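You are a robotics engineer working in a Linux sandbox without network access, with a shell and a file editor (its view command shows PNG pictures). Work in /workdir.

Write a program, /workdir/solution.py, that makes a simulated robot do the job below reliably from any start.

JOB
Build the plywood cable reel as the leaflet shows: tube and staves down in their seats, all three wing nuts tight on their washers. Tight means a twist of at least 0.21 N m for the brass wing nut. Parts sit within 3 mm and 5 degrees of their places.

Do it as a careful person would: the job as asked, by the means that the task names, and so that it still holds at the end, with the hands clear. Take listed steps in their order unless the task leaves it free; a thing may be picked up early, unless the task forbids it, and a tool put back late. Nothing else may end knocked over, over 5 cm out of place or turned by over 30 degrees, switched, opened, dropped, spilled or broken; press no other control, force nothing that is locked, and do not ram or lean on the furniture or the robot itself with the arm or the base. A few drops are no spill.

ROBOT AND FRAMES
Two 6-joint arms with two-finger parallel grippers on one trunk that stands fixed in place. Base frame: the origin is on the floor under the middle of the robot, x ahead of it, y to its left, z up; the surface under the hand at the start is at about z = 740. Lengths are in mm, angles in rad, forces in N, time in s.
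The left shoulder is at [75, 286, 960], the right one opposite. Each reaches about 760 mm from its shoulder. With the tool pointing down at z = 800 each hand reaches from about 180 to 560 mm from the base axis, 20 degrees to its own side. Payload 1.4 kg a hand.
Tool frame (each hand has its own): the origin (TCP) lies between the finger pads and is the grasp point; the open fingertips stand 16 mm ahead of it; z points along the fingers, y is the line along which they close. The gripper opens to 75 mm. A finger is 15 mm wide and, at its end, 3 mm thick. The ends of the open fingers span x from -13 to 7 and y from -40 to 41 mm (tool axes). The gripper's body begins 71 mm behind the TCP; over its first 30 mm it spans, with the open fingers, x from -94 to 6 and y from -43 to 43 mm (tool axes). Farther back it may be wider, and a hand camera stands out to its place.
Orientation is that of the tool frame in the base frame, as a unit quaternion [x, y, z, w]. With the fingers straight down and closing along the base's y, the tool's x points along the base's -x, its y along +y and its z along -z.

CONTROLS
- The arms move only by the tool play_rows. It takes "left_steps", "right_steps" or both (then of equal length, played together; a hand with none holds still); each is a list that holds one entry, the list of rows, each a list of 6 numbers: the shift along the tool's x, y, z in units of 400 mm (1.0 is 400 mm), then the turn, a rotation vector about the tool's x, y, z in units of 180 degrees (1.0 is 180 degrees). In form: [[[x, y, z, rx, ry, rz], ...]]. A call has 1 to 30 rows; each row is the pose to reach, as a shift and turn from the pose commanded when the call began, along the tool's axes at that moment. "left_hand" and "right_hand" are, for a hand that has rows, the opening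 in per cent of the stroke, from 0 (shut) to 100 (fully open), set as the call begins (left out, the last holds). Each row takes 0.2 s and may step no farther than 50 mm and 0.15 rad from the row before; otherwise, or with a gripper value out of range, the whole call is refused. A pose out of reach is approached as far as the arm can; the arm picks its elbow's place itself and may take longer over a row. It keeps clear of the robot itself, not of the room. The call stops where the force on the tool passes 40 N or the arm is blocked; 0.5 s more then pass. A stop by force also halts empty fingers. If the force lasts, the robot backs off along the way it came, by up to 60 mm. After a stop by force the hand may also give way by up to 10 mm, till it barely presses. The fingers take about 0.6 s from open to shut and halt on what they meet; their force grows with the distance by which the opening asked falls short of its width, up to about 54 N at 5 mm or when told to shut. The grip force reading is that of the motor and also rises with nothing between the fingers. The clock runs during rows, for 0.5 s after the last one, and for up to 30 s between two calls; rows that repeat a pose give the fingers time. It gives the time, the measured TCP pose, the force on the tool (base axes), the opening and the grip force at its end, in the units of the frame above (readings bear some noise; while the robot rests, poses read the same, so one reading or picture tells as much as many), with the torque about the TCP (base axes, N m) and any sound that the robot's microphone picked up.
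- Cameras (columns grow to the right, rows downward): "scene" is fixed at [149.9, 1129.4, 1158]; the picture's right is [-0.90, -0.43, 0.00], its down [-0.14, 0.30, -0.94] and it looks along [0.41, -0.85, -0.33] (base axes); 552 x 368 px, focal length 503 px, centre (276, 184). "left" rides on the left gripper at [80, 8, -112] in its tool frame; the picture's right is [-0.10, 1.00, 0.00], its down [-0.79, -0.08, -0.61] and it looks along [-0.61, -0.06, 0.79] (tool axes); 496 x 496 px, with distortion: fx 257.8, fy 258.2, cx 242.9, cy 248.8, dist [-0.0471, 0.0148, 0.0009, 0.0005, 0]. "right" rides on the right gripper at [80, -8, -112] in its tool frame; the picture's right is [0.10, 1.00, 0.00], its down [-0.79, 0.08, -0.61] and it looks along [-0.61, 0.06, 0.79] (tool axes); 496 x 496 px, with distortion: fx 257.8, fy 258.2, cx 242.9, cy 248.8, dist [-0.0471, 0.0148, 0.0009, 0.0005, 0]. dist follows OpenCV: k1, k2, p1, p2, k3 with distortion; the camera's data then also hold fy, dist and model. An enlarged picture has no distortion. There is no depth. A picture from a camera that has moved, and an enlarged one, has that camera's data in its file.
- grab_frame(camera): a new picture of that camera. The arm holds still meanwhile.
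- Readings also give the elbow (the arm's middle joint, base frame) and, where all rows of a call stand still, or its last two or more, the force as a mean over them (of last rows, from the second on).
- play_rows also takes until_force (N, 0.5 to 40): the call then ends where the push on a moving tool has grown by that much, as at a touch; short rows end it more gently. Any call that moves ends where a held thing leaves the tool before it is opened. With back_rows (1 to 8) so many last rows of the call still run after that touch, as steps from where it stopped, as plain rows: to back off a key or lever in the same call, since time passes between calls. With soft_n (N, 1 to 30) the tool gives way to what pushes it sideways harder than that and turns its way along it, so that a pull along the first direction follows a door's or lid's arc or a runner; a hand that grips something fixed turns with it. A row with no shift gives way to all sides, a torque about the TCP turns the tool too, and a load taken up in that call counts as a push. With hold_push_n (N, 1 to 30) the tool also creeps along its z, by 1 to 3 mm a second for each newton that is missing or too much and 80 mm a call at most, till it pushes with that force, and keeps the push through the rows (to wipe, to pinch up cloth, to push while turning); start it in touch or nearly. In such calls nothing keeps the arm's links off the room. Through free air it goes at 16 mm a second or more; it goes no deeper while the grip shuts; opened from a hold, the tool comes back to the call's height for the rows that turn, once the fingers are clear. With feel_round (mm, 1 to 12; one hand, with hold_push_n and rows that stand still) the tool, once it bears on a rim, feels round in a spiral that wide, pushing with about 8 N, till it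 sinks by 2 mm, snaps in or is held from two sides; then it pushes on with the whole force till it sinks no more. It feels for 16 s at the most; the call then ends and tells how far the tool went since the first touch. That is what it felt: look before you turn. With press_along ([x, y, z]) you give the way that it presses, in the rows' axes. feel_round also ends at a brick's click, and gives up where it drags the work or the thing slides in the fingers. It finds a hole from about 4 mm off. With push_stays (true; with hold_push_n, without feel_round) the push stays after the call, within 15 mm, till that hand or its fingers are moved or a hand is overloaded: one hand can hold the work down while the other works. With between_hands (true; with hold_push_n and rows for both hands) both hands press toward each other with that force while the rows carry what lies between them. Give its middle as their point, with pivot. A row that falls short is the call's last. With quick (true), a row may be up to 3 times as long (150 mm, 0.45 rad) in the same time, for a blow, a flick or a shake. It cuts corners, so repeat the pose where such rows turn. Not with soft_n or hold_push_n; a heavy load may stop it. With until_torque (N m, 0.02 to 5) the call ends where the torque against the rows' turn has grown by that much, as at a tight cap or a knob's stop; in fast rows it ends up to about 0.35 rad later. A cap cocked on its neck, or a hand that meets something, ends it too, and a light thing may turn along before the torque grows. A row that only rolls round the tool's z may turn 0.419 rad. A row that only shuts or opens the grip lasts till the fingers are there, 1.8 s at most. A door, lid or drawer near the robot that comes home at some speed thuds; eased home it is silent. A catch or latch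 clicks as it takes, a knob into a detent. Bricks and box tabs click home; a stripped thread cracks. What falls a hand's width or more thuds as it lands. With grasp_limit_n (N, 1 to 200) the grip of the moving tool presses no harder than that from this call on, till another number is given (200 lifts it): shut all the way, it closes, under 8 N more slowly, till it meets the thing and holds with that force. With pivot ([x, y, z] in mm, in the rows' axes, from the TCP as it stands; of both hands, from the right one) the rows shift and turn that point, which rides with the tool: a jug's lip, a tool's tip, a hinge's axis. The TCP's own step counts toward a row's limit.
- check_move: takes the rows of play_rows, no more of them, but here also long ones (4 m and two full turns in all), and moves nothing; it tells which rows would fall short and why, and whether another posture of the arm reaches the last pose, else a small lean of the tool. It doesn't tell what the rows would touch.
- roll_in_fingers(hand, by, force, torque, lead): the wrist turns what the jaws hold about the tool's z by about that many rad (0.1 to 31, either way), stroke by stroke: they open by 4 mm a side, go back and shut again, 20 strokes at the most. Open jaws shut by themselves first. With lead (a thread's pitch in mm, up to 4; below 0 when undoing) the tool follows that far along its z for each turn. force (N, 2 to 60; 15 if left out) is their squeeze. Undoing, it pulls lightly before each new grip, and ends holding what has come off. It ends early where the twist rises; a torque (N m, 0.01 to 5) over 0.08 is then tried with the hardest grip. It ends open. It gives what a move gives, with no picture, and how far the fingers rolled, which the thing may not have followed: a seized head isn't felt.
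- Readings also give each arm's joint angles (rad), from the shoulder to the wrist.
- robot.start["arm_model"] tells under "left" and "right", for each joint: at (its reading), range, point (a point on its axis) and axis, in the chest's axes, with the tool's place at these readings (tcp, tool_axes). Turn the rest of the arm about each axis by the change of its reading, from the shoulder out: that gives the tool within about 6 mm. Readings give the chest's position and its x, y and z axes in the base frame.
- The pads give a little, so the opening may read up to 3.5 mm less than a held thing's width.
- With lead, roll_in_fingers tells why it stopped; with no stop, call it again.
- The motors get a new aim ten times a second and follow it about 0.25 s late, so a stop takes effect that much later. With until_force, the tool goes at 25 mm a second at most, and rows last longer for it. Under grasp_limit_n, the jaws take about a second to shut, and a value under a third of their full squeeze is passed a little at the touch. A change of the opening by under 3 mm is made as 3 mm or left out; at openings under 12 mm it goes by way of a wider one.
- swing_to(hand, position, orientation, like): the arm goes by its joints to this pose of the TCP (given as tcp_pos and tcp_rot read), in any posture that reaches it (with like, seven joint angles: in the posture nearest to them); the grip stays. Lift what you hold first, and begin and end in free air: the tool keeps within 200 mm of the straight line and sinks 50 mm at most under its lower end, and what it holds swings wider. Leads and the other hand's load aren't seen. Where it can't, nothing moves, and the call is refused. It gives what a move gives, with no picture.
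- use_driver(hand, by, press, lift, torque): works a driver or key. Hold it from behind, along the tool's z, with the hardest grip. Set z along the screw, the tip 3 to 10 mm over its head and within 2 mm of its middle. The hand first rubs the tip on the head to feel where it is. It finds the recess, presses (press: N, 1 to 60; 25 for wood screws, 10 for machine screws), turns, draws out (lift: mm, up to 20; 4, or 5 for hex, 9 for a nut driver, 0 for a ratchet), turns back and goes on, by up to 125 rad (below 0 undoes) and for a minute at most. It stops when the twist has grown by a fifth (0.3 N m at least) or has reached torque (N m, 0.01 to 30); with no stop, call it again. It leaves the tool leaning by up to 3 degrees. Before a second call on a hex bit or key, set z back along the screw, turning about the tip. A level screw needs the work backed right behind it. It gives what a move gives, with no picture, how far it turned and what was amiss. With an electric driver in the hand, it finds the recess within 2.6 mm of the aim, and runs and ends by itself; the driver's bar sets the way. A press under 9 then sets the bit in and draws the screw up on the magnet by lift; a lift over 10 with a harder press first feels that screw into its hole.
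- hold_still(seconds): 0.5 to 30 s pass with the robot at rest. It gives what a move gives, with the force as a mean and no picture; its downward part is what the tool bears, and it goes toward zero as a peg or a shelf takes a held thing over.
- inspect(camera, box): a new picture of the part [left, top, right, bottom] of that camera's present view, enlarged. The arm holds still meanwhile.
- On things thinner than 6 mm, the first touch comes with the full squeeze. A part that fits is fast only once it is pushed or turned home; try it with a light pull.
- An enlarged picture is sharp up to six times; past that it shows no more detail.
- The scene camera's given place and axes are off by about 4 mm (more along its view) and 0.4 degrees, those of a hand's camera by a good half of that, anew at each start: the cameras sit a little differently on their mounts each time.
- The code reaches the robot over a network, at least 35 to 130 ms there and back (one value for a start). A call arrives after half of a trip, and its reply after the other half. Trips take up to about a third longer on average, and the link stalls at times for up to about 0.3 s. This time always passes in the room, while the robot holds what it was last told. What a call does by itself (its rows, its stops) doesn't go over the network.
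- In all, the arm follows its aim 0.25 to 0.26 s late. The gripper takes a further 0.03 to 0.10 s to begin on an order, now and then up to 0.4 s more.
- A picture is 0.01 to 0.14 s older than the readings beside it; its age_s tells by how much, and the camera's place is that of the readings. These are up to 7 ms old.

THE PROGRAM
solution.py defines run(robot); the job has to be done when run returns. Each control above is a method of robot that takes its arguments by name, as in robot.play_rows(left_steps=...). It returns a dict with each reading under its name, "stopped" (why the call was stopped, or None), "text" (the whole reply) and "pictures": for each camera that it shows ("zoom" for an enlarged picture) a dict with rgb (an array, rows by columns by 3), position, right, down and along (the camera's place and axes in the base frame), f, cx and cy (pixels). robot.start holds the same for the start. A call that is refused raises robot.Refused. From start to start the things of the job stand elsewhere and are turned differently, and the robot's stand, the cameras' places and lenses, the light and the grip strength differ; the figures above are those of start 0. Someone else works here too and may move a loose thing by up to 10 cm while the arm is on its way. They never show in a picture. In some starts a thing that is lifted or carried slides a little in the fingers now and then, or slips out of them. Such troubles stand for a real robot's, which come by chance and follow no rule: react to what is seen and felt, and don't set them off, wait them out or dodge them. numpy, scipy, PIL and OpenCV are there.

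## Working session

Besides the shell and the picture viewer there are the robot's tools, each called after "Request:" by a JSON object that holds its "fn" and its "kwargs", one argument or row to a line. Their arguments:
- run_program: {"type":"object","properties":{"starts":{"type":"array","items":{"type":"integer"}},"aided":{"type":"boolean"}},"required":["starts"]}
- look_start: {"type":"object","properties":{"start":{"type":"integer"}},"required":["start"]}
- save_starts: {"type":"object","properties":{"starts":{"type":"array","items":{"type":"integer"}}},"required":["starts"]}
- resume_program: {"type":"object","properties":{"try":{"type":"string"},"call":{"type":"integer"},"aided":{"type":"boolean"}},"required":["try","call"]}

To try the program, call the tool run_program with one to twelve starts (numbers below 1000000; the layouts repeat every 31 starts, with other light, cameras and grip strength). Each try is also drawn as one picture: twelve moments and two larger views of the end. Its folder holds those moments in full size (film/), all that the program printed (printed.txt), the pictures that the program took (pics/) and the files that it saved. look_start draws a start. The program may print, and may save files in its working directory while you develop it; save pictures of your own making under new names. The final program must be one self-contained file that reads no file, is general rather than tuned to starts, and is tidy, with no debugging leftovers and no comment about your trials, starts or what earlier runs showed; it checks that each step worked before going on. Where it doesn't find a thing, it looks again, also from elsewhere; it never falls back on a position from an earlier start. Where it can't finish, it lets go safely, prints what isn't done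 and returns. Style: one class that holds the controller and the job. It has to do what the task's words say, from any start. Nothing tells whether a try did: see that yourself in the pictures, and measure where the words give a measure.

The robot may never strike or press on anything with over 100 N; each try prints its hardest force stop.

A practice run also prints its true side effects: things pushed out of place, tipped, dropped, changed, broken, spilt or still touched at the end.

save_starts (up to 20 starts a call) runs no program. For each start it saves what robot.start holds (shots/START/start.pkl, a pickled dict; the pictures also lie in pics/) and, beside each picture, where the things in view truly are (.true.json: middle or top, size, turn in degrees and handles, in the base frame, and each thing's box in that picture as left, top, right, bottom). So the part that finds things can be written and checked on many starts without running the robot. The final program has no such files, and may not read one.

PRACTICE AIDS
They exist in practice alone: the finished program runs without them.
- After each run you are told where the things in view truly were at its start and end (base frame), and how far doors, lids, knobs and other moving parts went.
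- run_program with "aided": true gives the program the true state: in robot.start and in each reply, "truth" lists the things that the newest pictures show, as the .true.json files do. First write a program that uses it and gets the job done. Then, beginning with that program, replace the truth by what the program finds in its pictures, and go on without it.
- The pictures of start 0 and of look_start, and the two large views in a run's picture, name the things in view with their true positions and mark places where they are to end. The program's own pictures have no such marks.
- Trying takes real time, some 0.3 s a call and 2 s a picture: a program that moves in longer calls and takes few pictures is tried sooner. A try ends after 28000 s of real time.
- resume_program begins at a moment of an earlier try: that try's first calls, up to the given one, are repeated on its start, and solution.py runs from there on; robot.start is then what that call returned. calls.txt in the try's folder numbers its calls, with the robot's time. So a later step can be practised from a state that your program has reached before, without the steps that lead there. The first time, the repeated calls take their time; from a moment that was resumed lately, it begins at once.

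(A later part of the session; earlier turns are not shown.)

```bash
cd /workdir; ls; cat build.sh; wc -l src/*
```

```text
bak
build.sh
dev
kin0.py
pics
runs
shots
snaps
solution.py
src
start0
v
#!/bin/bash
# build.sh [test file]  -> dev solution.py ; build.sh final -> clean solution.py
cd /workdir
if [ "$1" = final ]; then cat src/[a-y]_*.py | grep -v "  # dev$" > solution.py; else cat src/[a-y]_*.py src/z_dev.py $1 > solution.py; fi
python3 -c "import ast;ast.parse(open('solution.py').read())" && wc -l solution.py
   187 src/a_geo.py
   301 src/b_shapes.py
   205 src/c_vision.py
   214 src/d_estimate.py
   408 src/e_look.py
   238 src/f_move.py
   294 src/g_plan.py
   373 src/h_handle.py
   133 src/i_nuts.py
   192 src/j_job.py
   122 src/z_dev.py
  2667 total
```

```bash
cd /workdir; cat src/g_plan.py
```

```text
    # ------------------------------------------------------------ planning

    def arm_balls(self, hand, q, opening, as_read=False):
        """Balls (x, y, z, radius) that cover the arm for each of many joint readings: truly, or as the robot has it."""
        base = self.arms[hand].base if as_read else self.nodes[hand + " base"].pose
        frames = [base @ frame for frame in arm_frames(q if as_read else self.true_joints(hand, q))]
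        gripper = gripper_balls(hand, round(opening))
        places = [carry(frames[6], gripper[:, :3])] + [spot(frames[i], np.array(at))[:, None] for i, at, _ in ARM_BALLS]
        radii = np.r_[gripper[:, 3], [radius for _, _, radius in ARM_BALLS]]
        return np.dstack([np.concatenate(places, 1), np.tile(radii, (len(q), 1))])

    def gaps(self, hand, q, opening, ignore=(), held=None, both_arms=False):
        """The least gap between the arm and each obstacle (rows), for each of many joint readings (columns)."""
        tools = self.nodes[hand + " base"].pose @ arm_frames(self.true_joints(hand, q))[6]
        balls = self.arm_balls(hand, q, opening)
        places, radii = balls[..., :3], balls[..., 3]
        radii = radii + 0.04 * np.clip(norm(places - spot(tools, FINGERTIP * UP)[:, None]) - 15, 0, 300)
        outer = np.r_[np.ones(balls.shape[1] - len(ARM_BALLS)), [link > 2 for link, _, _ in ARM_BALLS]] > 0
        guarded = self.arm_balls(hand, q, opening, as_read=True)[:, outer]
        gaps = [(norm(np.maximum(guarded[..., [0, 2]] - GUARD_CORNER, 0)) - guarded[..., 3]).min(1),
                (places[..., 0] - radii - PLATFORM_FRONT)[:, outer].min(1),
                (norm(np.maximum(np.abs(places[..., :2]) - TRUNK_CORNER, 0)) - radii).min(1)]
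        if held is not None:
            outline = self.things[held].shape.outline
            points = carry(tools @ self.nodes[held].pose, outline[::len(outline) // 150 + 1])
            places, radii = np.concatenate([places, points], 1), np.c_[radii, np.zeros(points.shape[:2])]
            gaps.append(points[..., 0].min(1) - PLATFORM_FRONT)
        cells, heights = map_cells(places), places[..., 2] - TABLE
        rest = np.maximum(self.off_rest[cells], heights - REST_HEIGHT * ("top" not in ignore))
        fields = [heights, rest, self.off_back[cells] + 10]
        names = [name for name in self.others(held) if not {name, self.nodes[name].parent} & {hand, *ignore}]
        bounds = np.array([np.r_[self.centre(name), self.things[name].shape.radius] for name in names]).reshape(-1, 4)
        if both_arms:
            other, arm = OTHER[hand], self.arms[OTHER[hand]]
            balls = self.arm_balls(other, arm.q[None], arm.opening)[0]
            bounds = np.vstack([bounds, balls[-len(ARM_BALLS) - 1:] + [0, 0, 0, 10],
                                np.r_[spot(self.pose(other), np.array([-30, 0, -45])), 92]])
        rough = cdist(bounds[:, :3], places.reshape(-1, 3)).reshape(-1, *radii.shape) - radii
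        nearest = rough.min(2) - bounds[:, 3:]
        for i, name in enumerate(names):
            if nearest[i].min() < 45:
                near, field = rough[i] < bounds[i, 3] + 45, np.full(radii.shape, 45.0)
                field[near] = self.things[name].shape.distance(carry(invert(self.pose(name)), places[near])) - radii[near]
                nearest[i] = field.min(1)
        return np.vstack([gaps, [(field - radii).min(1) for field in fields], nearest])

    def route(self, hand, goal, opening):
        """Rows of joint readings that lead through free air to the goal."""
        arm = self.arms[hand]
        ends = np.array([arm.q, goal])

        def room(q):
            return self.gaps(hand, q, opening, held=arm.held, both_arms=True).min(0)

        def length(a, b):
            return norm((a - b) * JOINT_LEVERS)

        least = np.minimum(0.6 * room(ends), room(ends) - 1.5)

        def lack(q):
            return np.minimum(gap, (least + 0.12 * length(q[:, None], ends)).min(1)) - room(q)

        lifts = np.array([[0, -1, 0, 1, 0, 0], [0, -1, 1, 0, 0, 0], [0, -1, 0.5, 0.5, 0, 0], [0, -0.5, -0.5, 1, 0, 0]])
        detours = (np.array([0.1, 0.22, 0.4, 0.7])[:, None, None] * lifts).reshape(-1, 6)
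        rises = arm_joints(shift(z=[40, 80, 130, 180])[:, None] @ arm_frames(ends)[6]).reshape(-1, 6)
        vias = usual = np.vstack([rises, *(np.linspace(*ends, 4)[:, None] + detours)])
        for gap in TRANSIT_GAP * np.array([1, 0.85, 0.7, 0.5, 0.3]):
            vias = np.clip(vias[np.isfinite(vias).all(1)], LOWEST + 0.06, HIGHEST - 0.06)
            nodes = np.vstack([ends, vias[lack(vias) <= 0]])
            costs, checked = length(nodes[:, None], nodes) + 30, set()
            while True:
                distances, before = dijkstra(costs, indices=0, return_predecessors=True)
                if np.isinf(distances[1]) or len(checked) > 300:
                    break
                chain = [1]
                while chain[0]:
                    chain.insert(0, before[chain[0]])
                legs = [leg for leg in zip(chain, chain[1:]) if leg not in checked]
                if not legs:
                    return self.paced(nodes[chain])
                for a, b in legs:
                    checked.add((a, b))
                    steps = np.linspace(nodes[a], nodes[b], int(length(nodes[a], nodes[b]) / 14) + 4)[1:-1]
                    lacks = lack(steps)
                    if lacks.max() > 0:
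                        worst, scaled = steps[lacks.argmax()] * JOINT_LEVERS, nodes * JOINT_LEVERS
                        costs[segment_distance(worst, scaled[:, None], scaled) < 4 + 1.5 * lacks.max()] = np.inf
                        costs[:, [node for node in (a, b) if node > 1]] += 15
                        break
            jolts = twist(self.rng.normal(size=(50, 2, 6)) * [45, 45, 45, 0.15, 0.15, 0.15] * self.rng.random((50, 2, 1)) * 2)
            vias = np.vstack([usual, usual + self.rng.normal(size=usual.shape) * [0.3, 0.2, 0.2, 0.3, 0.3, 0.3],
                              *arm_joints(shift(z=40) @ arm_frames(ends)[6] @ jolts)])
        raise Trouble(f"no free way for the {hand} arm")

    def lying(self, name):
        """The pose by which a loose thing is grasped; a nut or a tipped washer counts as lying squarely on what bears it."""
        pose, shape = self.pose(name), self.things[name].shape
        if kind_of(name) != "nut" and (kind_of(name) != "washer" or pose[2, 2] > 0.975):
            return pose
        return standing(shape, pose, nearest_rest(shape, pose), self.floor_under(name, self.centre(name)))

    def approach(self, name, pose, grasp):
        """Poses of the tool on the way to a grasp of the thing at a pose."""
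        tool = pose @ grasp
        back = pose[..., :3, 2] if self.things[name].kind == "top" else unit(UP - tool[..., :3, 2])
        return [shift(*(back * distance).T) @ tool for distance in (HOVER, 0.4 * HOVER, 0)]

    def entry(self, name, seat):
        """The poses through which a part goes into its seat."""
        steps = SEATINGS[self.things[name].kind].entry
        return [seat @ shift(out, 0, up) for out, up in steps]

    def path_cost(self, hand, tools, opening, ignore=()):
        """What it costs to pass through each of many series of tool poses: near obstacles or near the joints' ends."""
        q = self.solve(hand, tools)
        slack = joint_slack(q).min(1)
        costs, fine = np.full(len(tools), np.inf), slack > 0.035
        if fine.any():
            gaps = self.gaps(hand, q[fine].reshape(-1, 6), opening, ignore).reshape(-1, fine.sum(), tools.shape[1]).min(2)
            crowding = 3 * (np.clip(1 - gaps / 10, 0, 2) ** 2).sum(0)
            costs[fine] = np.where(gaps.min(0) > -1.2, crowding + strain(q[fine]).max(1), np.inf)
        return costs

    def room_at(self, places, name):
        """How far level places are from the table's edges, the rest, the way kept for the reel and other things."""
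        cells = map_cells(places)
        rooms = [self.inland[cells], self.off_rest[cells]]
        for other in self.others(name):
            if self.nodes[other].parent is None:
                outline = carry(self.pose(other), self.things[other].shape.outline)[:, :2]
                planes = ConvexHull(outline).equations
                rooms.append((places[..., :2] @ planes[:, :2].T + planes[:, 2]).max(-1))
        if self.kept is not None:
            rooms.append(segment_distance(places[..., :2], *self.kept) - SWEEP)
        return np.min(rooms, 0)

    def spots(self, name):
        """Where a thing may be set down: the poses as released, the poses it then comes to, and their costs."""
        thing = self.things[name]
        shape, yaws = thing.shape, turn("z", HEADINGS[::2] + self.rng.uniform(0, PI / 6))
        rests = shape.rests[:1]
        if nearest_rest(shape, self.pose(name)) is not rests[0]:
            rests = rests + [nearest_rest(shape, self.pose(name))]
        attitudes = np.vstack([yaws @ rest for rest in rests])
        places = np.c_[self.rng.uniform((250, -480), (580, 520), (900, 2)), np.full(900, TABLE)]
        room = self.room_at(places, name) - min(norm(carry(rest, shape.outline)[:, :2]).max() for rest in rests)
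        if shape.radius < 30:
            station = self.centre("reel")[:2] if self.kept is None else self.kept[1]
            room = np.minimum(room, norm(places[:, :2] - station) - 200)
        fees = 3 * np.clip(1 - room / 70, 0, 1) + norm(places - self.centre(name)) / 300
        chosen = []
        for i in np.argsort(fees):
            if room[i] > 14 and len(chosen) < 45 and all(norm(places[i] - places[j]) > 45 for j in chosen):
                chosen.append(i)
        gets = (shift(*places[chosen].T)[:, None] @ attitudes).reshape(-1, 4, 4)
        fits = self.room_at(carry(gets, thin(shape.outline, 12)), name).min(1) > 12
        gets, fees = gets[fits], np.repeat(fees[chosen], len(attitudes))[fits]
        puts = shift(z={"washer": RIB, "nut": 4}.get(thing.kind, 0)) @ gets
        if thing.kind == "nut" and self.things["top"].seat is not None:
            places = polar(100.0, (THIRDS[:, None] + [0.6, 1.05, 1.5]).ravel())
            upright = self.pose("top") @ (shift(*places.T)[:, None] @ turn("z", HEADINGS)).reshape(-1, 4, 4)
            for tilt in (0.0, 0.2, 0.32, 0.45):
                tilted = upright @ shift(7) @ turn("y", tilt) @ shift(-7)
                puts, gets = np.vstack([puts, tilted]), np.vstack([gets, upright])
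                fees = np.r_[fees, np.full(len(upright), 8 * tilt)]
        return puts, gets, fees

    def plan(self, name, seats):
        """The first move of the cheapest chain of picks and puts that brings a thing to one of the seats.

        Without seats, any free spot will do. Gives the hand, the grasp, the pose to bring it to, and whether that ends it.
        """
        thing, holder = self.things[name], self.nodes[name].parent
        grasps, hands = list(thing.shape.grasps), list(SIDE)
        if holder in SIDE:
            pose = shift(*thing.grasp.floor * 2 * thing.grasp.up) @ invert(self.nodes[name].pose)
            grasps.append(SimpleNamespace(**{**vars(thing.grasp), "pose": pose}))
        puts, gets, fees = self.spots(name)
        staging = 0 if seats is None else len(puts)
        if seats is None:
            reach = np.min([norm((puts - self.nodes[hand + " base"].pose)[:, :2, 3]) for hand in SIDE], 0)
            fees = fees + np.maximum(reach - 440, 0) / 20
        else:
            puts, fees = np.vstack([puts, seats]), np.r_[fees, np.zeros(len(seats))]
        gets = np.vstack([self.lying(name)[None], gets[:staging]])
        poses, ups, floors, finals, costs = (np.array([getattr(grasp, key) for grasp in grasps])
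                                             for key in ("pose", "up", "floor", "final", "cost"))
        rough = np.array([grasp.width is None for grasp in grasps])
        get_costs, put_costs = (np.array([self.reach_cost(hand, nodes[:, None] @ poses) for hand in hands])
                                for nodes in (gets, puts))
        if thing.kind == "nut" and seats is not None:
            put_costs[:, staging:] += [self.reach_cost(hand, self.stroke(seats)[-1][:, None] @ poses) for hand in hands]
        get_costs[:, floors & (gets[:, 2, :3] @ ups.T < 0.97)] = np.inf
        put_costs[:, rough & (puts[:, 2, :3] @ ups.T < 0.99)] = np.inf
        if seats is not None:
            put_costs[:, staging:, ~finals] = np.inf
        balks = np.array([8.0 * thing.balks.count(hand) for hand in hands])[:, None, None] * (np.arange(len(puts)) >= staging)[:, None]
        np.add.at(costs, thing.failed, 4.0)
        get_checked, put_checked = np.zeros(get_costs.shape, bool), np.zeros(put_costs.shape, bool)
        if holder in SIDE:
            get_costs[:, 0], get_costs[..., -1], get_checked[:, 0] = np.inf, np.inf, True
            get_costs[hands.index(holder), 0, -1] = 0

        openings = np.array([grasp.opening for grasp in grasps])

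        def check(table, checked, totals, places, first_seat):
            """Puts the full cost in the place of the quick guess, for the moves that lie on the cheapest chains."""
            totals = np.where(checked, np.inf, totals).ravel()
            picks = np.argpartition(totals, 50)[:50]
            h, node, g = np.unravel_index(picks[np.isfinite(totals[picks])], table.shape)
            sorts = np.c_[h, openings[g], node >= first_seat, rough[g]]
            for side, *sort in np.unique(sorts, axis=0):
                batch = (sorts == [side, *sort]).all(1)
                table[h[batch], node[batch], g[batch]] = self.move_cost(
                    hands[int(side)], name, places[node[batch]], poses[g[batch]], *sort)
            checked[h, node, g] = True

        for _ in range(250):
            values = fees + np.where(np.arange(len(puts)) < staging, np.inf, 0.0)
            reached = np.r_[0, np.full(staging, np.inf)]
            for _ in range(4):
                onward = put_costs + balks + values[:, None]
                totals = get_costs + costs + onward.min(1)[:, None]
                values[:staging] = fees[:staging] + totals[:, 1:].min((0, 2)) + REGRASP_COST
                holding = ((reached[:, None] + get_costs).min(1) + costs)[:, None]
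                reached[1:] = fees[:staging] + (holding + put_costs[:, :staging]).min((0, 2)) + REGRASP_COST
            if np.isinf(totals[:, 0].min()):
                break
            chain, node = [], 0
            while not chain or chain[-1][3] < staging and len(chain) < 5:
                h, g = np.unravel_index(totals[:, node].argmin(), totals[:, node].shape)
                chain.append((h, g, node, onward[h, :, g].argmin()))
                node = chain[-1][3] + 1
            if all(get_checked[h, node, g] and put_checked[h, target, g] for h, g, node, target in chain):
                h, g, _, target = chain[0]
                self.chain = [(hands[h], g, round(totals[h, node, g], 1), puts[target][:3, 3].round()) for h, g, node, target in chain]  # dev
                return SimpleNamespace(hand=hands[h], grasp=grasps[g], index=g, place=puts[target], last=target >= staging,
                                       result=gets[target + 1] if target < staging else puts[target], cost=totals[h, 0, g])
            check(get_costs, get_checked, reached[:, None] + totals, gets, np.inf)
            check(put_costs, put_checked, holding + onward, puts, np.inf if seats is None else staging)
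        return None

    def next_move(self, name, seats):
        """Plans a thing's next move. Both ends of a tube or stave are alike, so one that lies may be taken by either."""
        thing, node = self.things[name], self.nodes[name]
        moves = [(self.plan(name, seats), node.pose)]
        if thing.kind in ("tube", "stave") and node.parent is None and abs(node.pose[2, 2]) < 0.7:
            node.pose = node.pose @ shift(z=thing.shape.high[2]) @ turn("x", PI)
            moves.append((self.plan(name, seats), node.pose))
        move, pose = min(moves, key=lambda pair: pair[0].cost if pair[0] else np.inf)
        if len(moves) > 1:
            self.anchor(name, None, pose, self.room_spread(name, pose, 2, 1.5, 0.03, 0.03))
        if move is None:
            thing.lost = node.parent not in SIDE
            raise Trouble(f"no way to move the {name}")
        return move

    def reach_cost(self, hand, tools):
        """A quick guess of what it costs to hold the tool at each of many poses."""
        true = arm_joints(invert(self.nodes[hand + " base"].pose) @ tools)
        q = true - self.arms[hand].errors[0]
        return np.where(joint_slack(q) > 0.02, strain(q), np.inf)

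    def move_cost(self, hand, name, pose, grasps, opening, seated=False, rough=False):
        """What it costs to come to a thing at a pose, or to its seat, with each of some grasps and to leave it again.

        As a last resort, the fingers of a rough grasp may come down on the board or brush other nuts.
        """
        entry = self.entry(name, pose) if seated else [pose]
        tools = np.stack([step @ grasps for step in entry[:-1]] + self.approach(name, entry[-1], grasps), 1)
        costs = self.path_cost(hand, tools, opening, [name]) + self.own_cost(name, grasps, opening)
        if rough:
            low = [name, "board", "ribs"] + [other for other in self.others(name) if kind_of(other) == "nut"]
            costs = np.minimum(costs, 30 + self.path_cost(hand, tools, opening, low))
        if seated:
            costs += (np.maximum(norm((pose - self.nodes[hand + " base"].pose)[:, :2, 3]) - 480, 0) / 40) ** 2
        if seated and self.things[name].kind in ("tube", "stave"):
            costs += 40 * np.maximum(np.arccos(-tools[:, -1, 2, 2].clip(-1, 1)) - 0.5, 0) ** 2
        if self.things[name].kind == "washer" and not rough:
            costs += self.path_cost(hand, tools[:, -1:], 22, [name])
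        if seated and self.things[name].kind == "nut":
            costs += self.path_cost(hand, np.stack([step @ grasps for step in self.stroke(pose)], 1), opening, [name])
        return costs

    def own_cost(self, name, grasps, opening):
        """Infinite where the open gripper would touch the thing that it is to grasp."""
        balls = gripper_balls("left", round(opening))
        gaps = self.things[name].shape.distance(carry(grasps, balls[:, :3])) - balls[:, 3]
        return np.where(gaps.min(1) > -1.2, 0.0, np.inf)

    def stroke(self, seat):
        """The poses of a nut during its first half turn onto the thread."""
        return [seat @ shift(z=8) @ turn("z", -angle) for angle in np.linspace(0, PI, 6)]
```

```bash
cd /workdir; cat src/e_look.py
```

```text
    # ------------------------------------------------------------ looking

    def shoot(self, camera, points=None):
        """Takes a picture; with points of the room, an enlarged one of just these."""
        if points is None:
            picture = self.robot.grab_frame(camera=camera)["pictures"][camera]
        else:
            lens = self.lenses[camera]
            pixels = np.clip(project(lens, carry(invert(self.pose(camera + " camera")), points)), 0, lens.size)
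            low, high = pixels.min(0) - 12, pixels.max(0) + 12
            half = lens.size / 2 * np.clip(((high - low) / lens.size).max(), 1 / 5, 1)
            middle = np.clip((low + high) / 2, half, lens.size - half)
            frame = [int(x) for x in (*(middle - half), *(middle + half))]
            picture = self.robot.inspect(camera=camera, box=frame)["pictures"]["zoom"]
        view = make_view(camera, picture)
        if camera in SIDE:
            arm, stated = self.arms[camera], invert(self.arms[camera].base) @ stated_pose(picture)
            arm.pictures += 1
            arm.mount = arm.mount @ twist(untwist(invert(arm_frames(arm.q)[6] @ arm.mount) @ stated) / arm.pictures)
            self.note_joints(camera, arm_joints(stated @ invert(arm.mount)))
        view.joints = {hand: (arm.q, arm.way.copy()) for hand, arm in self.arms.items()}
        self.orient(view)
        view.hidden = self.robot_mask(view)
        if points is None:
            self.whites[camera] = self.table_colour(view)
        view.white = self.whites[camera]
        view.hidden |= blacked_out(view)
        return view

    def orient(self, view):
        view.pose, slope = self.linearised(view.camera + " camera")
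        view.up, view.spread = view.pose[2, :3], slope @ self.covariance @ slope.T

    def revisit(self, views):
        """Yields earlier pictures, each with the estimate set to the posture in which it was taken."""
        present = {hand: (arm.q, arm.way) for hand, arm in self.arms.items()}

        def assume(joints):
            for hand, (q, way) in joints.items():
                self.set_joints(hand, q)
                self.arms[hand].way = way.copy()

        try:
            for view in views:
                assume(view.joints)
                self.orient(view)
                yield view
        finally:
            assume(present)

    def robot_mask(self, view):
        mask = np.zeros(view.size[::-1], np.uint8)
        for hand, arm in self.arms.items():
            tool = invert(view.pose) @ self.pose(hand)
            for piece in gripper_pieces(arm.opening):
                corners = carry(tool, piece)
                if corners[:, 2].max() > 10:
                    cv2.fillConvexPoly(mask, cv2.convexHull(np.clip(project(view, corners), -3e4, 3e4).astype(np.int32)), 1)
            if hand != view.camera:
                balls = self.arm_balls(hand, arm.q[None], arm.opening)[0]
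                balls = balls[balls[:, 3] > 8.9]
                for place, radius in zip(carry(invert(view.pose), balls[:, :3]), balls[:, 3]):
                    if place[2] > radius:
                        cv2.circle(mask, project(view, place).astype(int).tolist(), int(radius * view.f / place[2]), 1, -1)
        grow = 2 * int(np.clip(view.f / (90 if view.camera in SIDE else 500), 3, 16)) + 1
        return cv2.dilate(mask, np.ones((grow, grow), np.uint8)) > 0

    def table_colour(self, view):
        """The colour of the bare table, which the camera's cast and brightness are judged by."""
        x, y = np.meshgrid(np.arange(320, 760, 10.0), np.arange(-450, 700, 10.0))
        row, column, shown = pixel_at(view, project(view, carry(invert(view.pose), np.c_[x.ravel(), y.ravel(), np.full(x.size, TABLE)])))
        if shown.sum() < 50:
            return self.whites.get(view.camera, np.median(view.smooth, axis=(0, 1)))
        colours = view.smooth[row[shown], column[shown]]
        grey = colours[np.ptp(colours, axis=1) < 0.3 * colours.max(1)]
        return np.median(grey if len(grey) > 30 else colours, axis=0)

    def visible_edges(self, view, name, shape, pose):
        """The edges of the shape, at a pose in the camera's frame, that nothing known hides."""
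        edges = shape.edges[facing(shape.edges, invert(pose)[:3, 3]) & distinct(view, shape.edges, pose)]
        edges = edges[pixel_at(view, project(view, carry(pose, edges[:, 0])))[2]]
        blockers = [(shape, pose)] + [(self.things[other].shape, invert(view.pose) @ self.pose(other))
                                      for other in self.others(name)]
        for blocker, where in blockers:
            starts = carry(invert(where) @ pose, edges[:, 0] + 0.25 * (edges[:, 2] + edges[:, 3]))
            edges = edges[unblocked(starts, invert(where)[:3, 3], blocker)]
        return edges

    def measure(self, view, name, shape, pose, spread):
        """Fits the shape near a pose in the camera's frame. Gives None where too little of it is in sight."""
        edges = self.visible_edges(view, name, shape, pose)
        if len(edges) < 12:
            return None
        scale = view.f / norm(spot(pose, shape.centre))
        lever = np.c_[np.ones((1, 3)), np.full((1, 3), shape.radius * 0.7)]
        about = adjoint(shift(*-shape.centre))
        doubt = np.sqrt(np.linalg.eigvalsh(lever.T * (about @ spread @ about.T) * lever).max())
        estimate = np.zeros(6)
        if doubt * scale > 2.5 and doubt > 0.7:
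            sample = shape.edges if np.trace(spread[3:, 3:]) > 0.2 ** 2 else edges
            sample = sample[self.rng.permutation(len(sample))[:260]]
            estimate = anneal(lambda twists, tolerance: match(view, shape, sample, pose @ twist(twists), tolerance)[0],
                              shape, spread, max(0.5, 1.5 / scale), self.rng)[0]
            edges = self.visible_edges(view, name, shape, pose @ twist(estimate))
            if len(edges) < 12:
                return SimpleNamespace(quality=0.0, surprise=0.0, count=0, edges=edges, good=np.zeros(len(edges), bool), pose=pose)
        estimate, information, good = fit_edges(view, shape, edges, pose, spread, estimate, np.clip(2 * doubt * scale, 3, 7))
        fitted = pose @ twist(estimate)
        quality = good.mean() * np.clip(0.3 + 1.4 * colour_share(view, shape, fitted, edges), 0, 1)
        return SimpleNamespace(pose=fitted, twist=estimate, information=information, edges=edges, good=good,
                               count=good.sum(), quality=quality, surprise=estimate @ np.linalg.solve(spread, estimate))

    def observe(self, view, name, slack=None):
        """Corrects the estimate by what the picture shows of a thing, allowing for the covariance slack if need be.

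        Gives True where the thing is seen, False where it should be and is not, None where it is hidden.
        """
        shape, frame = self.things[name].shape, view.camera + " camera"
        self.orient(view)
        pose, slope = self.relative(name, frame)
        spread = slope @ self.covariance @ slope.T + np.diag(PICTURE_NOISE ** 2)
        fit, extra = self.measure(view, name, shape, pose, spread), 0.0
        if fit is None:
            return None
        if slack is not None and (fit.quality < 0.8 or fit.surprise > 20) and not sliver(view, fit):
            wider = self.measure(view, name, shape, pose, spread + slack)
            if wider and (wider.quality > fit.quality + 0.08 or fit.surprise > 30):
                fit, extra = wider, slack
        self.note_fit(view, name, fit)  # dev
        if fit.quality < 0.5 or fit.surprise > 45:
            return None if len(fit.edges) < 30 else False
        self.loosen(name, extra)
        known = np.linalg.solve(spread + extra, fit.twist)
        measured = fit.pose @ twist(np.linalg.solve(fit.information + 0.02 * np.linalg.inv(spread + extra), known))
        self.absorb(name, frame, measured, fit.information)
        return True

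    def slack(self, name):
        """How far a thing may have gone from its estimate unnoticed: in the fingers, in its seat, or lying loose."""
        thing, pose = self.things[name], self.pose(name)
        if self.nodes[name].parent in SIDE:
            return self.finger_spread(name, 3, 1, 0.04, 0.12) + np.diag(np.eye(6)[5]) * 0.3 ** 2 * (thing.kind == "nut")
        if thing.kind == "rod":
            return None
        if thing.seat is not None:
            return self.room_spread(name, pose, 0.6, 0.5, 0.005, 0.8 if thing.kind == "nut" else 0.01)
        if thing.kind == "nut":
            return self.room_spread(name, pose, 5, 1, 0.12, 0.4)
        featureless = thing.shape.period == 0 and looks_round(thing.shape, pose)
        return self.room_spread(name, pose, 5, 0.3, 0.004, 0.002 if featureless else 8 / thing.shape.radius)

    def follow_slide(self, view, name):
        """Notes how far a long thing has slid down in the fingers, which only its ends show."""
        shape, pose, drops = self.things[name].shape, self.pose(name), np.arange(-3, 30.0)
        ends = shape.edges[np.abs(shape.edges[:, 1] @ pose[2, :3]) < 0.5]
        scores, shares = match(view, shape, ends, invert(view.pose) @ shift(z=-drops) @ pose, 1.0)
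        best = scores.argmax()
        if scores[best] > scores[np.abs(drops) < 3].max() + 0.2 and shares[best] > 0.1:
            print(f"the {name} has slid in the fingers")
            self.nodes[name].pose = invert(self.pose(view.camera)) @ shift(z=-drops[best]) @ pose
            self.loosen(name, self.room_spread(name, pose, 1, 1.5, 0.02, 0.02))

    def surroundings(self, name):
        outline = carry(self.pose(name), self.things[name].shape.outline)
        return np.vstack([outline + step for step in 12 * np.r_[np.eye(3), -np.eye(3)]])

    def look(self, camera, names, points=None):
        """Observes things in a picture of some points, by default of the first thing. Gives what was seen of each."""
        view = self.shoot(camera, self.surroundings(names[0]) if points is None else points)
        for name in names:
            if self.nodes[name].parent == camera and kind_of(name) in ("tube", "stave"):
                self.follow_slide(view, name)
        return {name: self.observe(view, name, self.slack(name) if camera in SIDE else None) for name in names}

    def room_spread(self, name, pose, level, height, tilt, yaw):
        """The covariance of a thing at a pose whose centre may be off by these deviations in the room's axes."""
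        shape = self.shapes[kind_of(name)]
        A = adjoint(invert(pose) @ shift(*spot(pose, shape.centre)))
        return A @ np.diag(np.square([level, level, height, tilt, tilt, yaw])) @ A.T

    def finger_spread(self, name, slide, across, cant, pivot):
        """The covariance of a held thing that may have moved along and across the pads, and turned between them."""
        pose, shape = self.nodes[name].pose, self.things[name].shape
        small = shape.radius < 30
        A = adjoint(invert(pose) @ shift(*spot(pose, shape.centre) * small))
        return A @ np.diag(np.square([slide, across, slide, cant, pivot * (1 + small), cant])) @ A.T

    def register(self, name, pose, spread, parent=None):
        kind = kind_of(name)
        thing = self.things.setdefault(name, SimpleNamespace(
            kind=kind, shape=self.shapes[kind], hand="left", failed=[], balks=[], absent=[]))
        thing.lost, thing.seat, thing.checked = False, None, False
        self.anchor(name, parent, pose, spread)

    # ------------------------------------------------------------ finding things

    def others(self, name):
        return [other for other, thing in self.things.items() if other != name and not thing.lost]

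    def explained(self, view, name, floor):
        """The pixels that other known things cover, as far as they stand out over a floor."""
        mask = np.zeros(view.size[::-1], np.uint8)
        for other in self.others(name):
            shape = self.things[other].shape
            if shape.colour is not None:
                for part in shape.parts:
                    places = carry(self.pose(other), part)
                    corners = carry(invert(view.pose), places)
                    if corners[:, 2].min() > 10 and (floor < TABLE + 50 or places[:, 2].max() > floor + 5):
                        cv2.fillConvexPoly(mask, cv2.convexHull(np.rint(project(view, corners)).astype(np.int32)), 1)
        return cv2.dilate(mask, np.ones((5, 5), np.uint8)) > 0

    def plausible(self, name, pose):
        """Whether a thing at a pose would be over the table, not in mid-air, and neither inside another nor the same as one."""
        shape = self.shapes[kind_of(name)]
        inside, outline = carry(pose, shape.inside), carry(pose, shape.outline)
        borne = kind_of(name) == "flange" or outline[:, 2].min() < TABLE + REST_HEIGHT + 12
        for other in self.others(name):
            distance, frame = self.things[other].shape.distance, invert(self.pose(other))
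            if (np.mean(distance(carry(frame, inside + 3 * UP * (shape.radius < 30))) < 0.5) > 0.25
                    or kind_of(other) == kind_of(name) and norm(self.centre(other) - inside.mean(0)) < 0.65 * min(shape.radius, 20)):
                return False
            borne = borne or distance(carry(frame, outline)).min() < 6
        return borne and self.inland[map_cells(inside.mean(0))] > 0

    def vote(self, views, name, points, colour, doubt, floor=TABLE):
        """The share of the pictures that show a colour at points of the room; one where they are covered counts as doubt."""
        votes, voters = np.zeros(points.size // 3, np.float32), np.full(points.size // 3, 0.3, np.float32)
        for view in views:
            row, column, shown = pixel_at(view, project(view, carry(invert(view.pose), points.reshape(-1, 3))))
            covered = self.explained(view, name, floor)[row, column]
            votes += shown * ~covered * colour_maps(view)[colour, row, column]
            voters += shown * np.where(covered, doubt, 1.0)
        return (votes / voters).reshape(points.shape[:-1])

    def likely_places(self, views, name, rest, floor, near=None, reach=np.inf):
        """Poses on a level surface at which the pictures agree on the colour and outline of a thing, best first."""
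        shape = self.shapes[kind_of(name)]
        xs, ys = MAP_AXES
        if near is not None:
            xs, ys = (axis[np.abs(axis - middle) < reach + shape.radius] for axis, middle in zip((xs, ys), near))
        if min(len(xs), len(ys)) < 3:
            return []
        grid = np.stack(np.meshgrid(xs, ys, indexing="ij"), -1)
        inside, around = (carry(rest, points) for points in (shape.inside, shape.around))
        heights = np.unique(np.round(inside[:, 2] / 30), return_inverse=True)[1]
        levels = np.array([inside[heights == i, 2].mean() for i in range(heights.max() + 1)])
        around = around[np.abs(around[:, 2, None] - levels).min(1) < 6]
        points = np.array([np.dstack([grid, np.full(grid.shape[:2], floor + level)]) for level in levels])
        layers, size = self.vote(views, name, points, shape.colour, 0.3, floor) ** 1.5, int(shape.radius / 4) + 6
        yaws = np.arange(0, 2 * PI, PI / 12) if shape.radius > 30 and not looks_round(shape, rest) else np.zeros(1)
        scores = np.zeros((len(yaws),) + grid.shape[:2])
        for i, yaw in enumerate(yaws):
            kernels = np.zeros((len(levels), 2 * size + 1, 2 * size + 1), np.float32)
            for points, weight in ((inside, 1.0), (around, -0.6)):
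                cells = np.rint(carry(turn("z", yaw), points)[:, :2] / 4).astype(int) + size
                np.add.at(kernels, (np.abs(points[:, 2, None] - levels).argmin(1), *cells.T), weight / max(1, len(points)))
            scores[i] = sum(cv2.filter2D(a, -1, k, borderType=cv2.BORDER_REPLICATE) for a, k in zip(layers, kernels))
        best = ndimage.gaussian_filter(scores.max(0), 0.7) * (self.inland[map_cells(grid)] > 0)
        if floor > TABLE + 50 and kind_of(name) != "flange":
            best *= norm(grid - self.centre("reel")[:2]) < 140
        peaks = np.argwhere((best == ndimage.maximum_filter(best, max(5, int(shape.radius / 10)))) & (best > 0.03))
        if not len(peaks):
            return []
        peaks = peaks[np.argsort(-best[tuple(peaks.T)])[:40]]
        poses = np.array([shift(*grid[i, j], floor) @ turn("z", yaws[scores[:, i, j].argmax()]) @ rest for i, j in peaks])
        fits, shares = np.array([match(view, shape, shape.edges[::3], invert(view.pose) @ poses, 2 + shape.radius / 20)
                                 for view in views]).transpose(1, 0, 2)
        merits = best[tuple(peaks.T)] * ((fits * shares).sum(0) / (shares.sum(0) + 0.5)) ** 2
        return [pose for pose in poses[np.argsort(-merits)] if self.plausible(name, pose)]

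    def best_views(self, views, name, pose, count):
        """The pictures that show most of a thing at a pose."""
        shape = self.shapes[kind_of(name)]
        merits = []
        for view in views:
            seen = invert(view.pose) @ pose
            share = len(self.visible_edges(view, name, shape, seen)) / max(1, facing(shape.edges, invert(seen)[:3, 3]).sum())
            steep = 0.4 + abs(unit(view.pose[:3, 3] - pose[:3, 3])[2])
            merits.append(share ** 2 * steep * view.f / norm(spot(seen, shape.centre)) * (share > 0.25))
        return [views[i] for i in np.argsort(merits)[::-1][:count] if merits[i] > 0.1 * max(merits)]

    def try_place(self, views, name, pose, level, height, tilt, yaw=None):
        """Fits a thing, by default of unknown turn, near a pose to the pictures that show it best. Gives the quality and the pose."""
        shape = self.shapes[kind_of(name)]
        views = self.best_views(views, name, pose, 3)
        round_about = looks_round(shape, pose)
        yaw = 0.002 if round_about else yaw or (0.3 if shape.radius > 30 else 1.8)
        sample = shape.edges[self.rng.permutation(len(shape.edges))[:300]]
        trust = 1.0 if any(norm((view.pose - views[0].pose)[:3, 3]) > 20 for view in views) else 0.78
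        best = 0.0, pose

        def spread(view, pose, *deviations):
            A = adjoint(invert(pose) @ view.pose)
            return self.room_spread(name, pose, *deviations) + A @ view.spread @ A.T

        for first in views[:2]:
            seen = invert(first.pose) @ pose
            finest = max(0.5, 1.5 * norm(seen[:3, 3]) / first.f)

            def score(twists, tolerance):
                value, share = match(first, shape, sample, seen @ twist(twists), tolerance)
                return value * np.minimum(1, 3 * share)

            seen = seen @ twist(anneal(score, shape, spread(first, pose, level, height, tilt, yaw), finest, self.rng, 300)[0])
            if round_about and shape.period:
                turned = seen @ turn("z", np.arange(0, shape.period, 0.025))
                seen = turned[match(first, shape, shape.edges, turned, 1.5 * finest)[0].argmax()]
            found, qualities = first.pose @ seen, []
            for view in sorted(views, key=lambda view: view is not first):
                fit = self.measure(view, name, shape, invert(view.pose) @ found,
                                   spread(view, found, 2.5, max(1.5, height / 2), max(0.015, tilt / 3), 0.04))
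                qualities.append(fit.quality * (0.5 if sliver(view, fit, 0.25 * (shape.radius < 30)) else 1) if fit else 0.0)
                if view is first and fit:
                    found = view.pose @ fit.pose
            quality = float(np.mean(qualities) + np.median(qualities)) / 2 * trust
            best = max(best, (quality, found), key=lambda result: result[0])
            if best[0] > 0.75:
                break
        return best

    def floor_under(self, name, place):
        """The height of the known surface next below a place."""
        heights = np.arange(TABLE, place[2] + 4, 0.5)
        points = np.c_[np.tile(place[:2], (len(heights), 1)), heights]
        solid = np.zeros(len(heights), bool)
        for other in self.others(name):
            if self.things[other].kind in ("board", "reel", "top", "hub") or other == "ribs" and kind_of(name) == "washer":
                solid |= self.things[other].shape.distance(carry(invert(self.pose(other)), points)) < 0.3
        return heights[solid].max(initial=TABLE)

    def rested(self, name, pose):
        """The pose raised or lowered a little, so that the thing just rests on the table or on what is known to be there."""
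        poses = shift(z=np.arange(-8, 8.1, 0.5)) @ pose
        points = carry(poses, self.shapes[kind_of(name)].outline)
        gaps = [self.things[other].shape.distance(carry(invert(self.pose(other)), points)) for other in self.others(name)]
        free = np.min([points[..., 2] - TABLE, *gaps], (0, 2)) > -0.5
        return poses[free.argmax()] if free.any() and not free[0] else pose

    def best_place(self, views, name, stances, near, reach):
        """The pose that best explains the pictures, among some stances (rest, height of the floor, looseness of its tilt)."""
        shape, absent = self.shapes[kind_of(name)], self.things[name].absent if name in self.things else []
        best, results = SimpleNamespace(quality=0.0), []

        def consider(guess, rest, floor, level, tilt, yaw=None):
            nonlocal best
            height = 1.0 + min(60 * tilt, shape.radius / 8)
            quality, pose = self.try_place(views, name, guess, level, height, tilt, yaw)
            quality -= 0.15 * sum(norm(spot(pose, shape.centre) - place) < 15 for place in absent)
            if self.plausible(name, pose):
                results.append(SimpleNamespace(quality=quality, pose=pose, rest=rest, floor=floor, tilt=tilt, height=height))
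                best = results[-1] if quality > best.quality + 0.04 else best

        for rest, floor, tilt in stances:
            for guess in self.likely_places(views, name, rest, floor, near, reach)[:4]:
                consider(guess, rest, floor, 4 + shape.radius / 15, tilt)
                if best.quality > 0.75:
                    break
            if best.quality > 0.8:
                break
        if near is not None and kind_of(name) != "flange":
            for result in sorted(results, key=lambda result: -result.quality)[:3]:
                if best.quality < 0.75 and result.quality > 0.25:
                    consider(result.pose, result.rest, result.floor, 3, 0.2, 0.3)
        return best

    def find(self, views, name, stances, near=None, reach=np.inf, least=0.55):
        """Searches the pictures for a thing, within some reach of a place if one is given, and takes it into the estimate."""
        shape, best = self.shapes[kind_of(name)], self.best_place(views, name, stances, near, reach)
        self.note_find(name, best)  # dev
        if best.quality < least:
            return False
        if shape.radius < 30 and "board" in self.things:
            best.floor = self.floor_under(name, np.r_[spot(best.pose, shape.centre)[:2], best.floor + 3])
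        pose = best.pose if best.tilt > 0.05 else standing(shape, best.pose, best.rest, best.floor)
        if best.tilt > 0.05 and kind_of(name) in ("tube", "stave", "hub"):
            pose, best.height = self.rested(name, pose), 2.5
        misses = len(self.things[name].absent) if name in self.things else 0
        self.register(name, pose, self.room_spread(name, pose, 12, best.height / 2 + 7 * (misses % 2), best.tilt, 0.08))
        for view in self.revisit(self.best_views(views, name, pose, 9)):
            self.observe(view, name)
        for view in self.revisit(views):
            self.orient(view)
        return True

    def map_table(self, views):
        """Notes where the table is, and where the top flange's rest may stand on it."""
        cells = np.stack(np.meshgrid(*MAP_AXES, [TABLE], indexing="ij"), -1)[:, :, 0]
        under = {name: thing.shape.distance(carry(invert(self.pose(name)), cells + (self.centre(name)[2] - TABLE) * UP))
                 for name, thing in self.things.items() if not thing.lost}
        table = (self.vote(views, None, cells, BARE, 0.0) > 0.45) | (np.min(list(under.values()), 0) < 14)
        wood = np.minimum(*(self.vote(views, None, cells + height * UP, WOOD, 0.1) for height in (15, 24))) > 0.4
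        wood = ndimage.binary_opening(wood & (under["top"] < 130), iterations=1) | (norm((cells - self.centre("top"))[..., :2]) < 120)
        table = ndimage.binary_opening(ndimage.binary_fill_holes(ndimage.binary_closing(table | wood, iterations=3)), iterations=4)
        self.inland = ndimage.distance_transform_edt(np.pad(table, 1))[1:-1, 1:-1] * MAP_STEP
        self.off_rest, self.off_back = (
            (ndimage.distance_transform_edt(~area) - ndimage.distance_transform_edt(area)) * MAP_STEP
            for area in (wood, ~table & (cells[..., 0] > 620) & (np.abs(cells[..., 1] - 150) < 600)))

    def place_board(self):
        """The washers lie in a row on ribs, on the far half of their board."""
        places = np.array([self.centre(name) for name in self.others(None) if kind_of(name) == "washer"])
        middle = (places.max(0) + places.min(0)) / 2
        row = places[places[:, 1].argmax()] - places[places[:, 1].argmin()]
        pose = shift(*middle[:2], TABLE) @ turn("z", np.arctan2(-row[0], row[1])) @ shift(-35)
        self.register("board", pose, self.room_spread("board", pose, 1, 0.5, 0.002, 0.01))
        self.register("ribs", EYE, np.full(6, 1e-3), "board")
```

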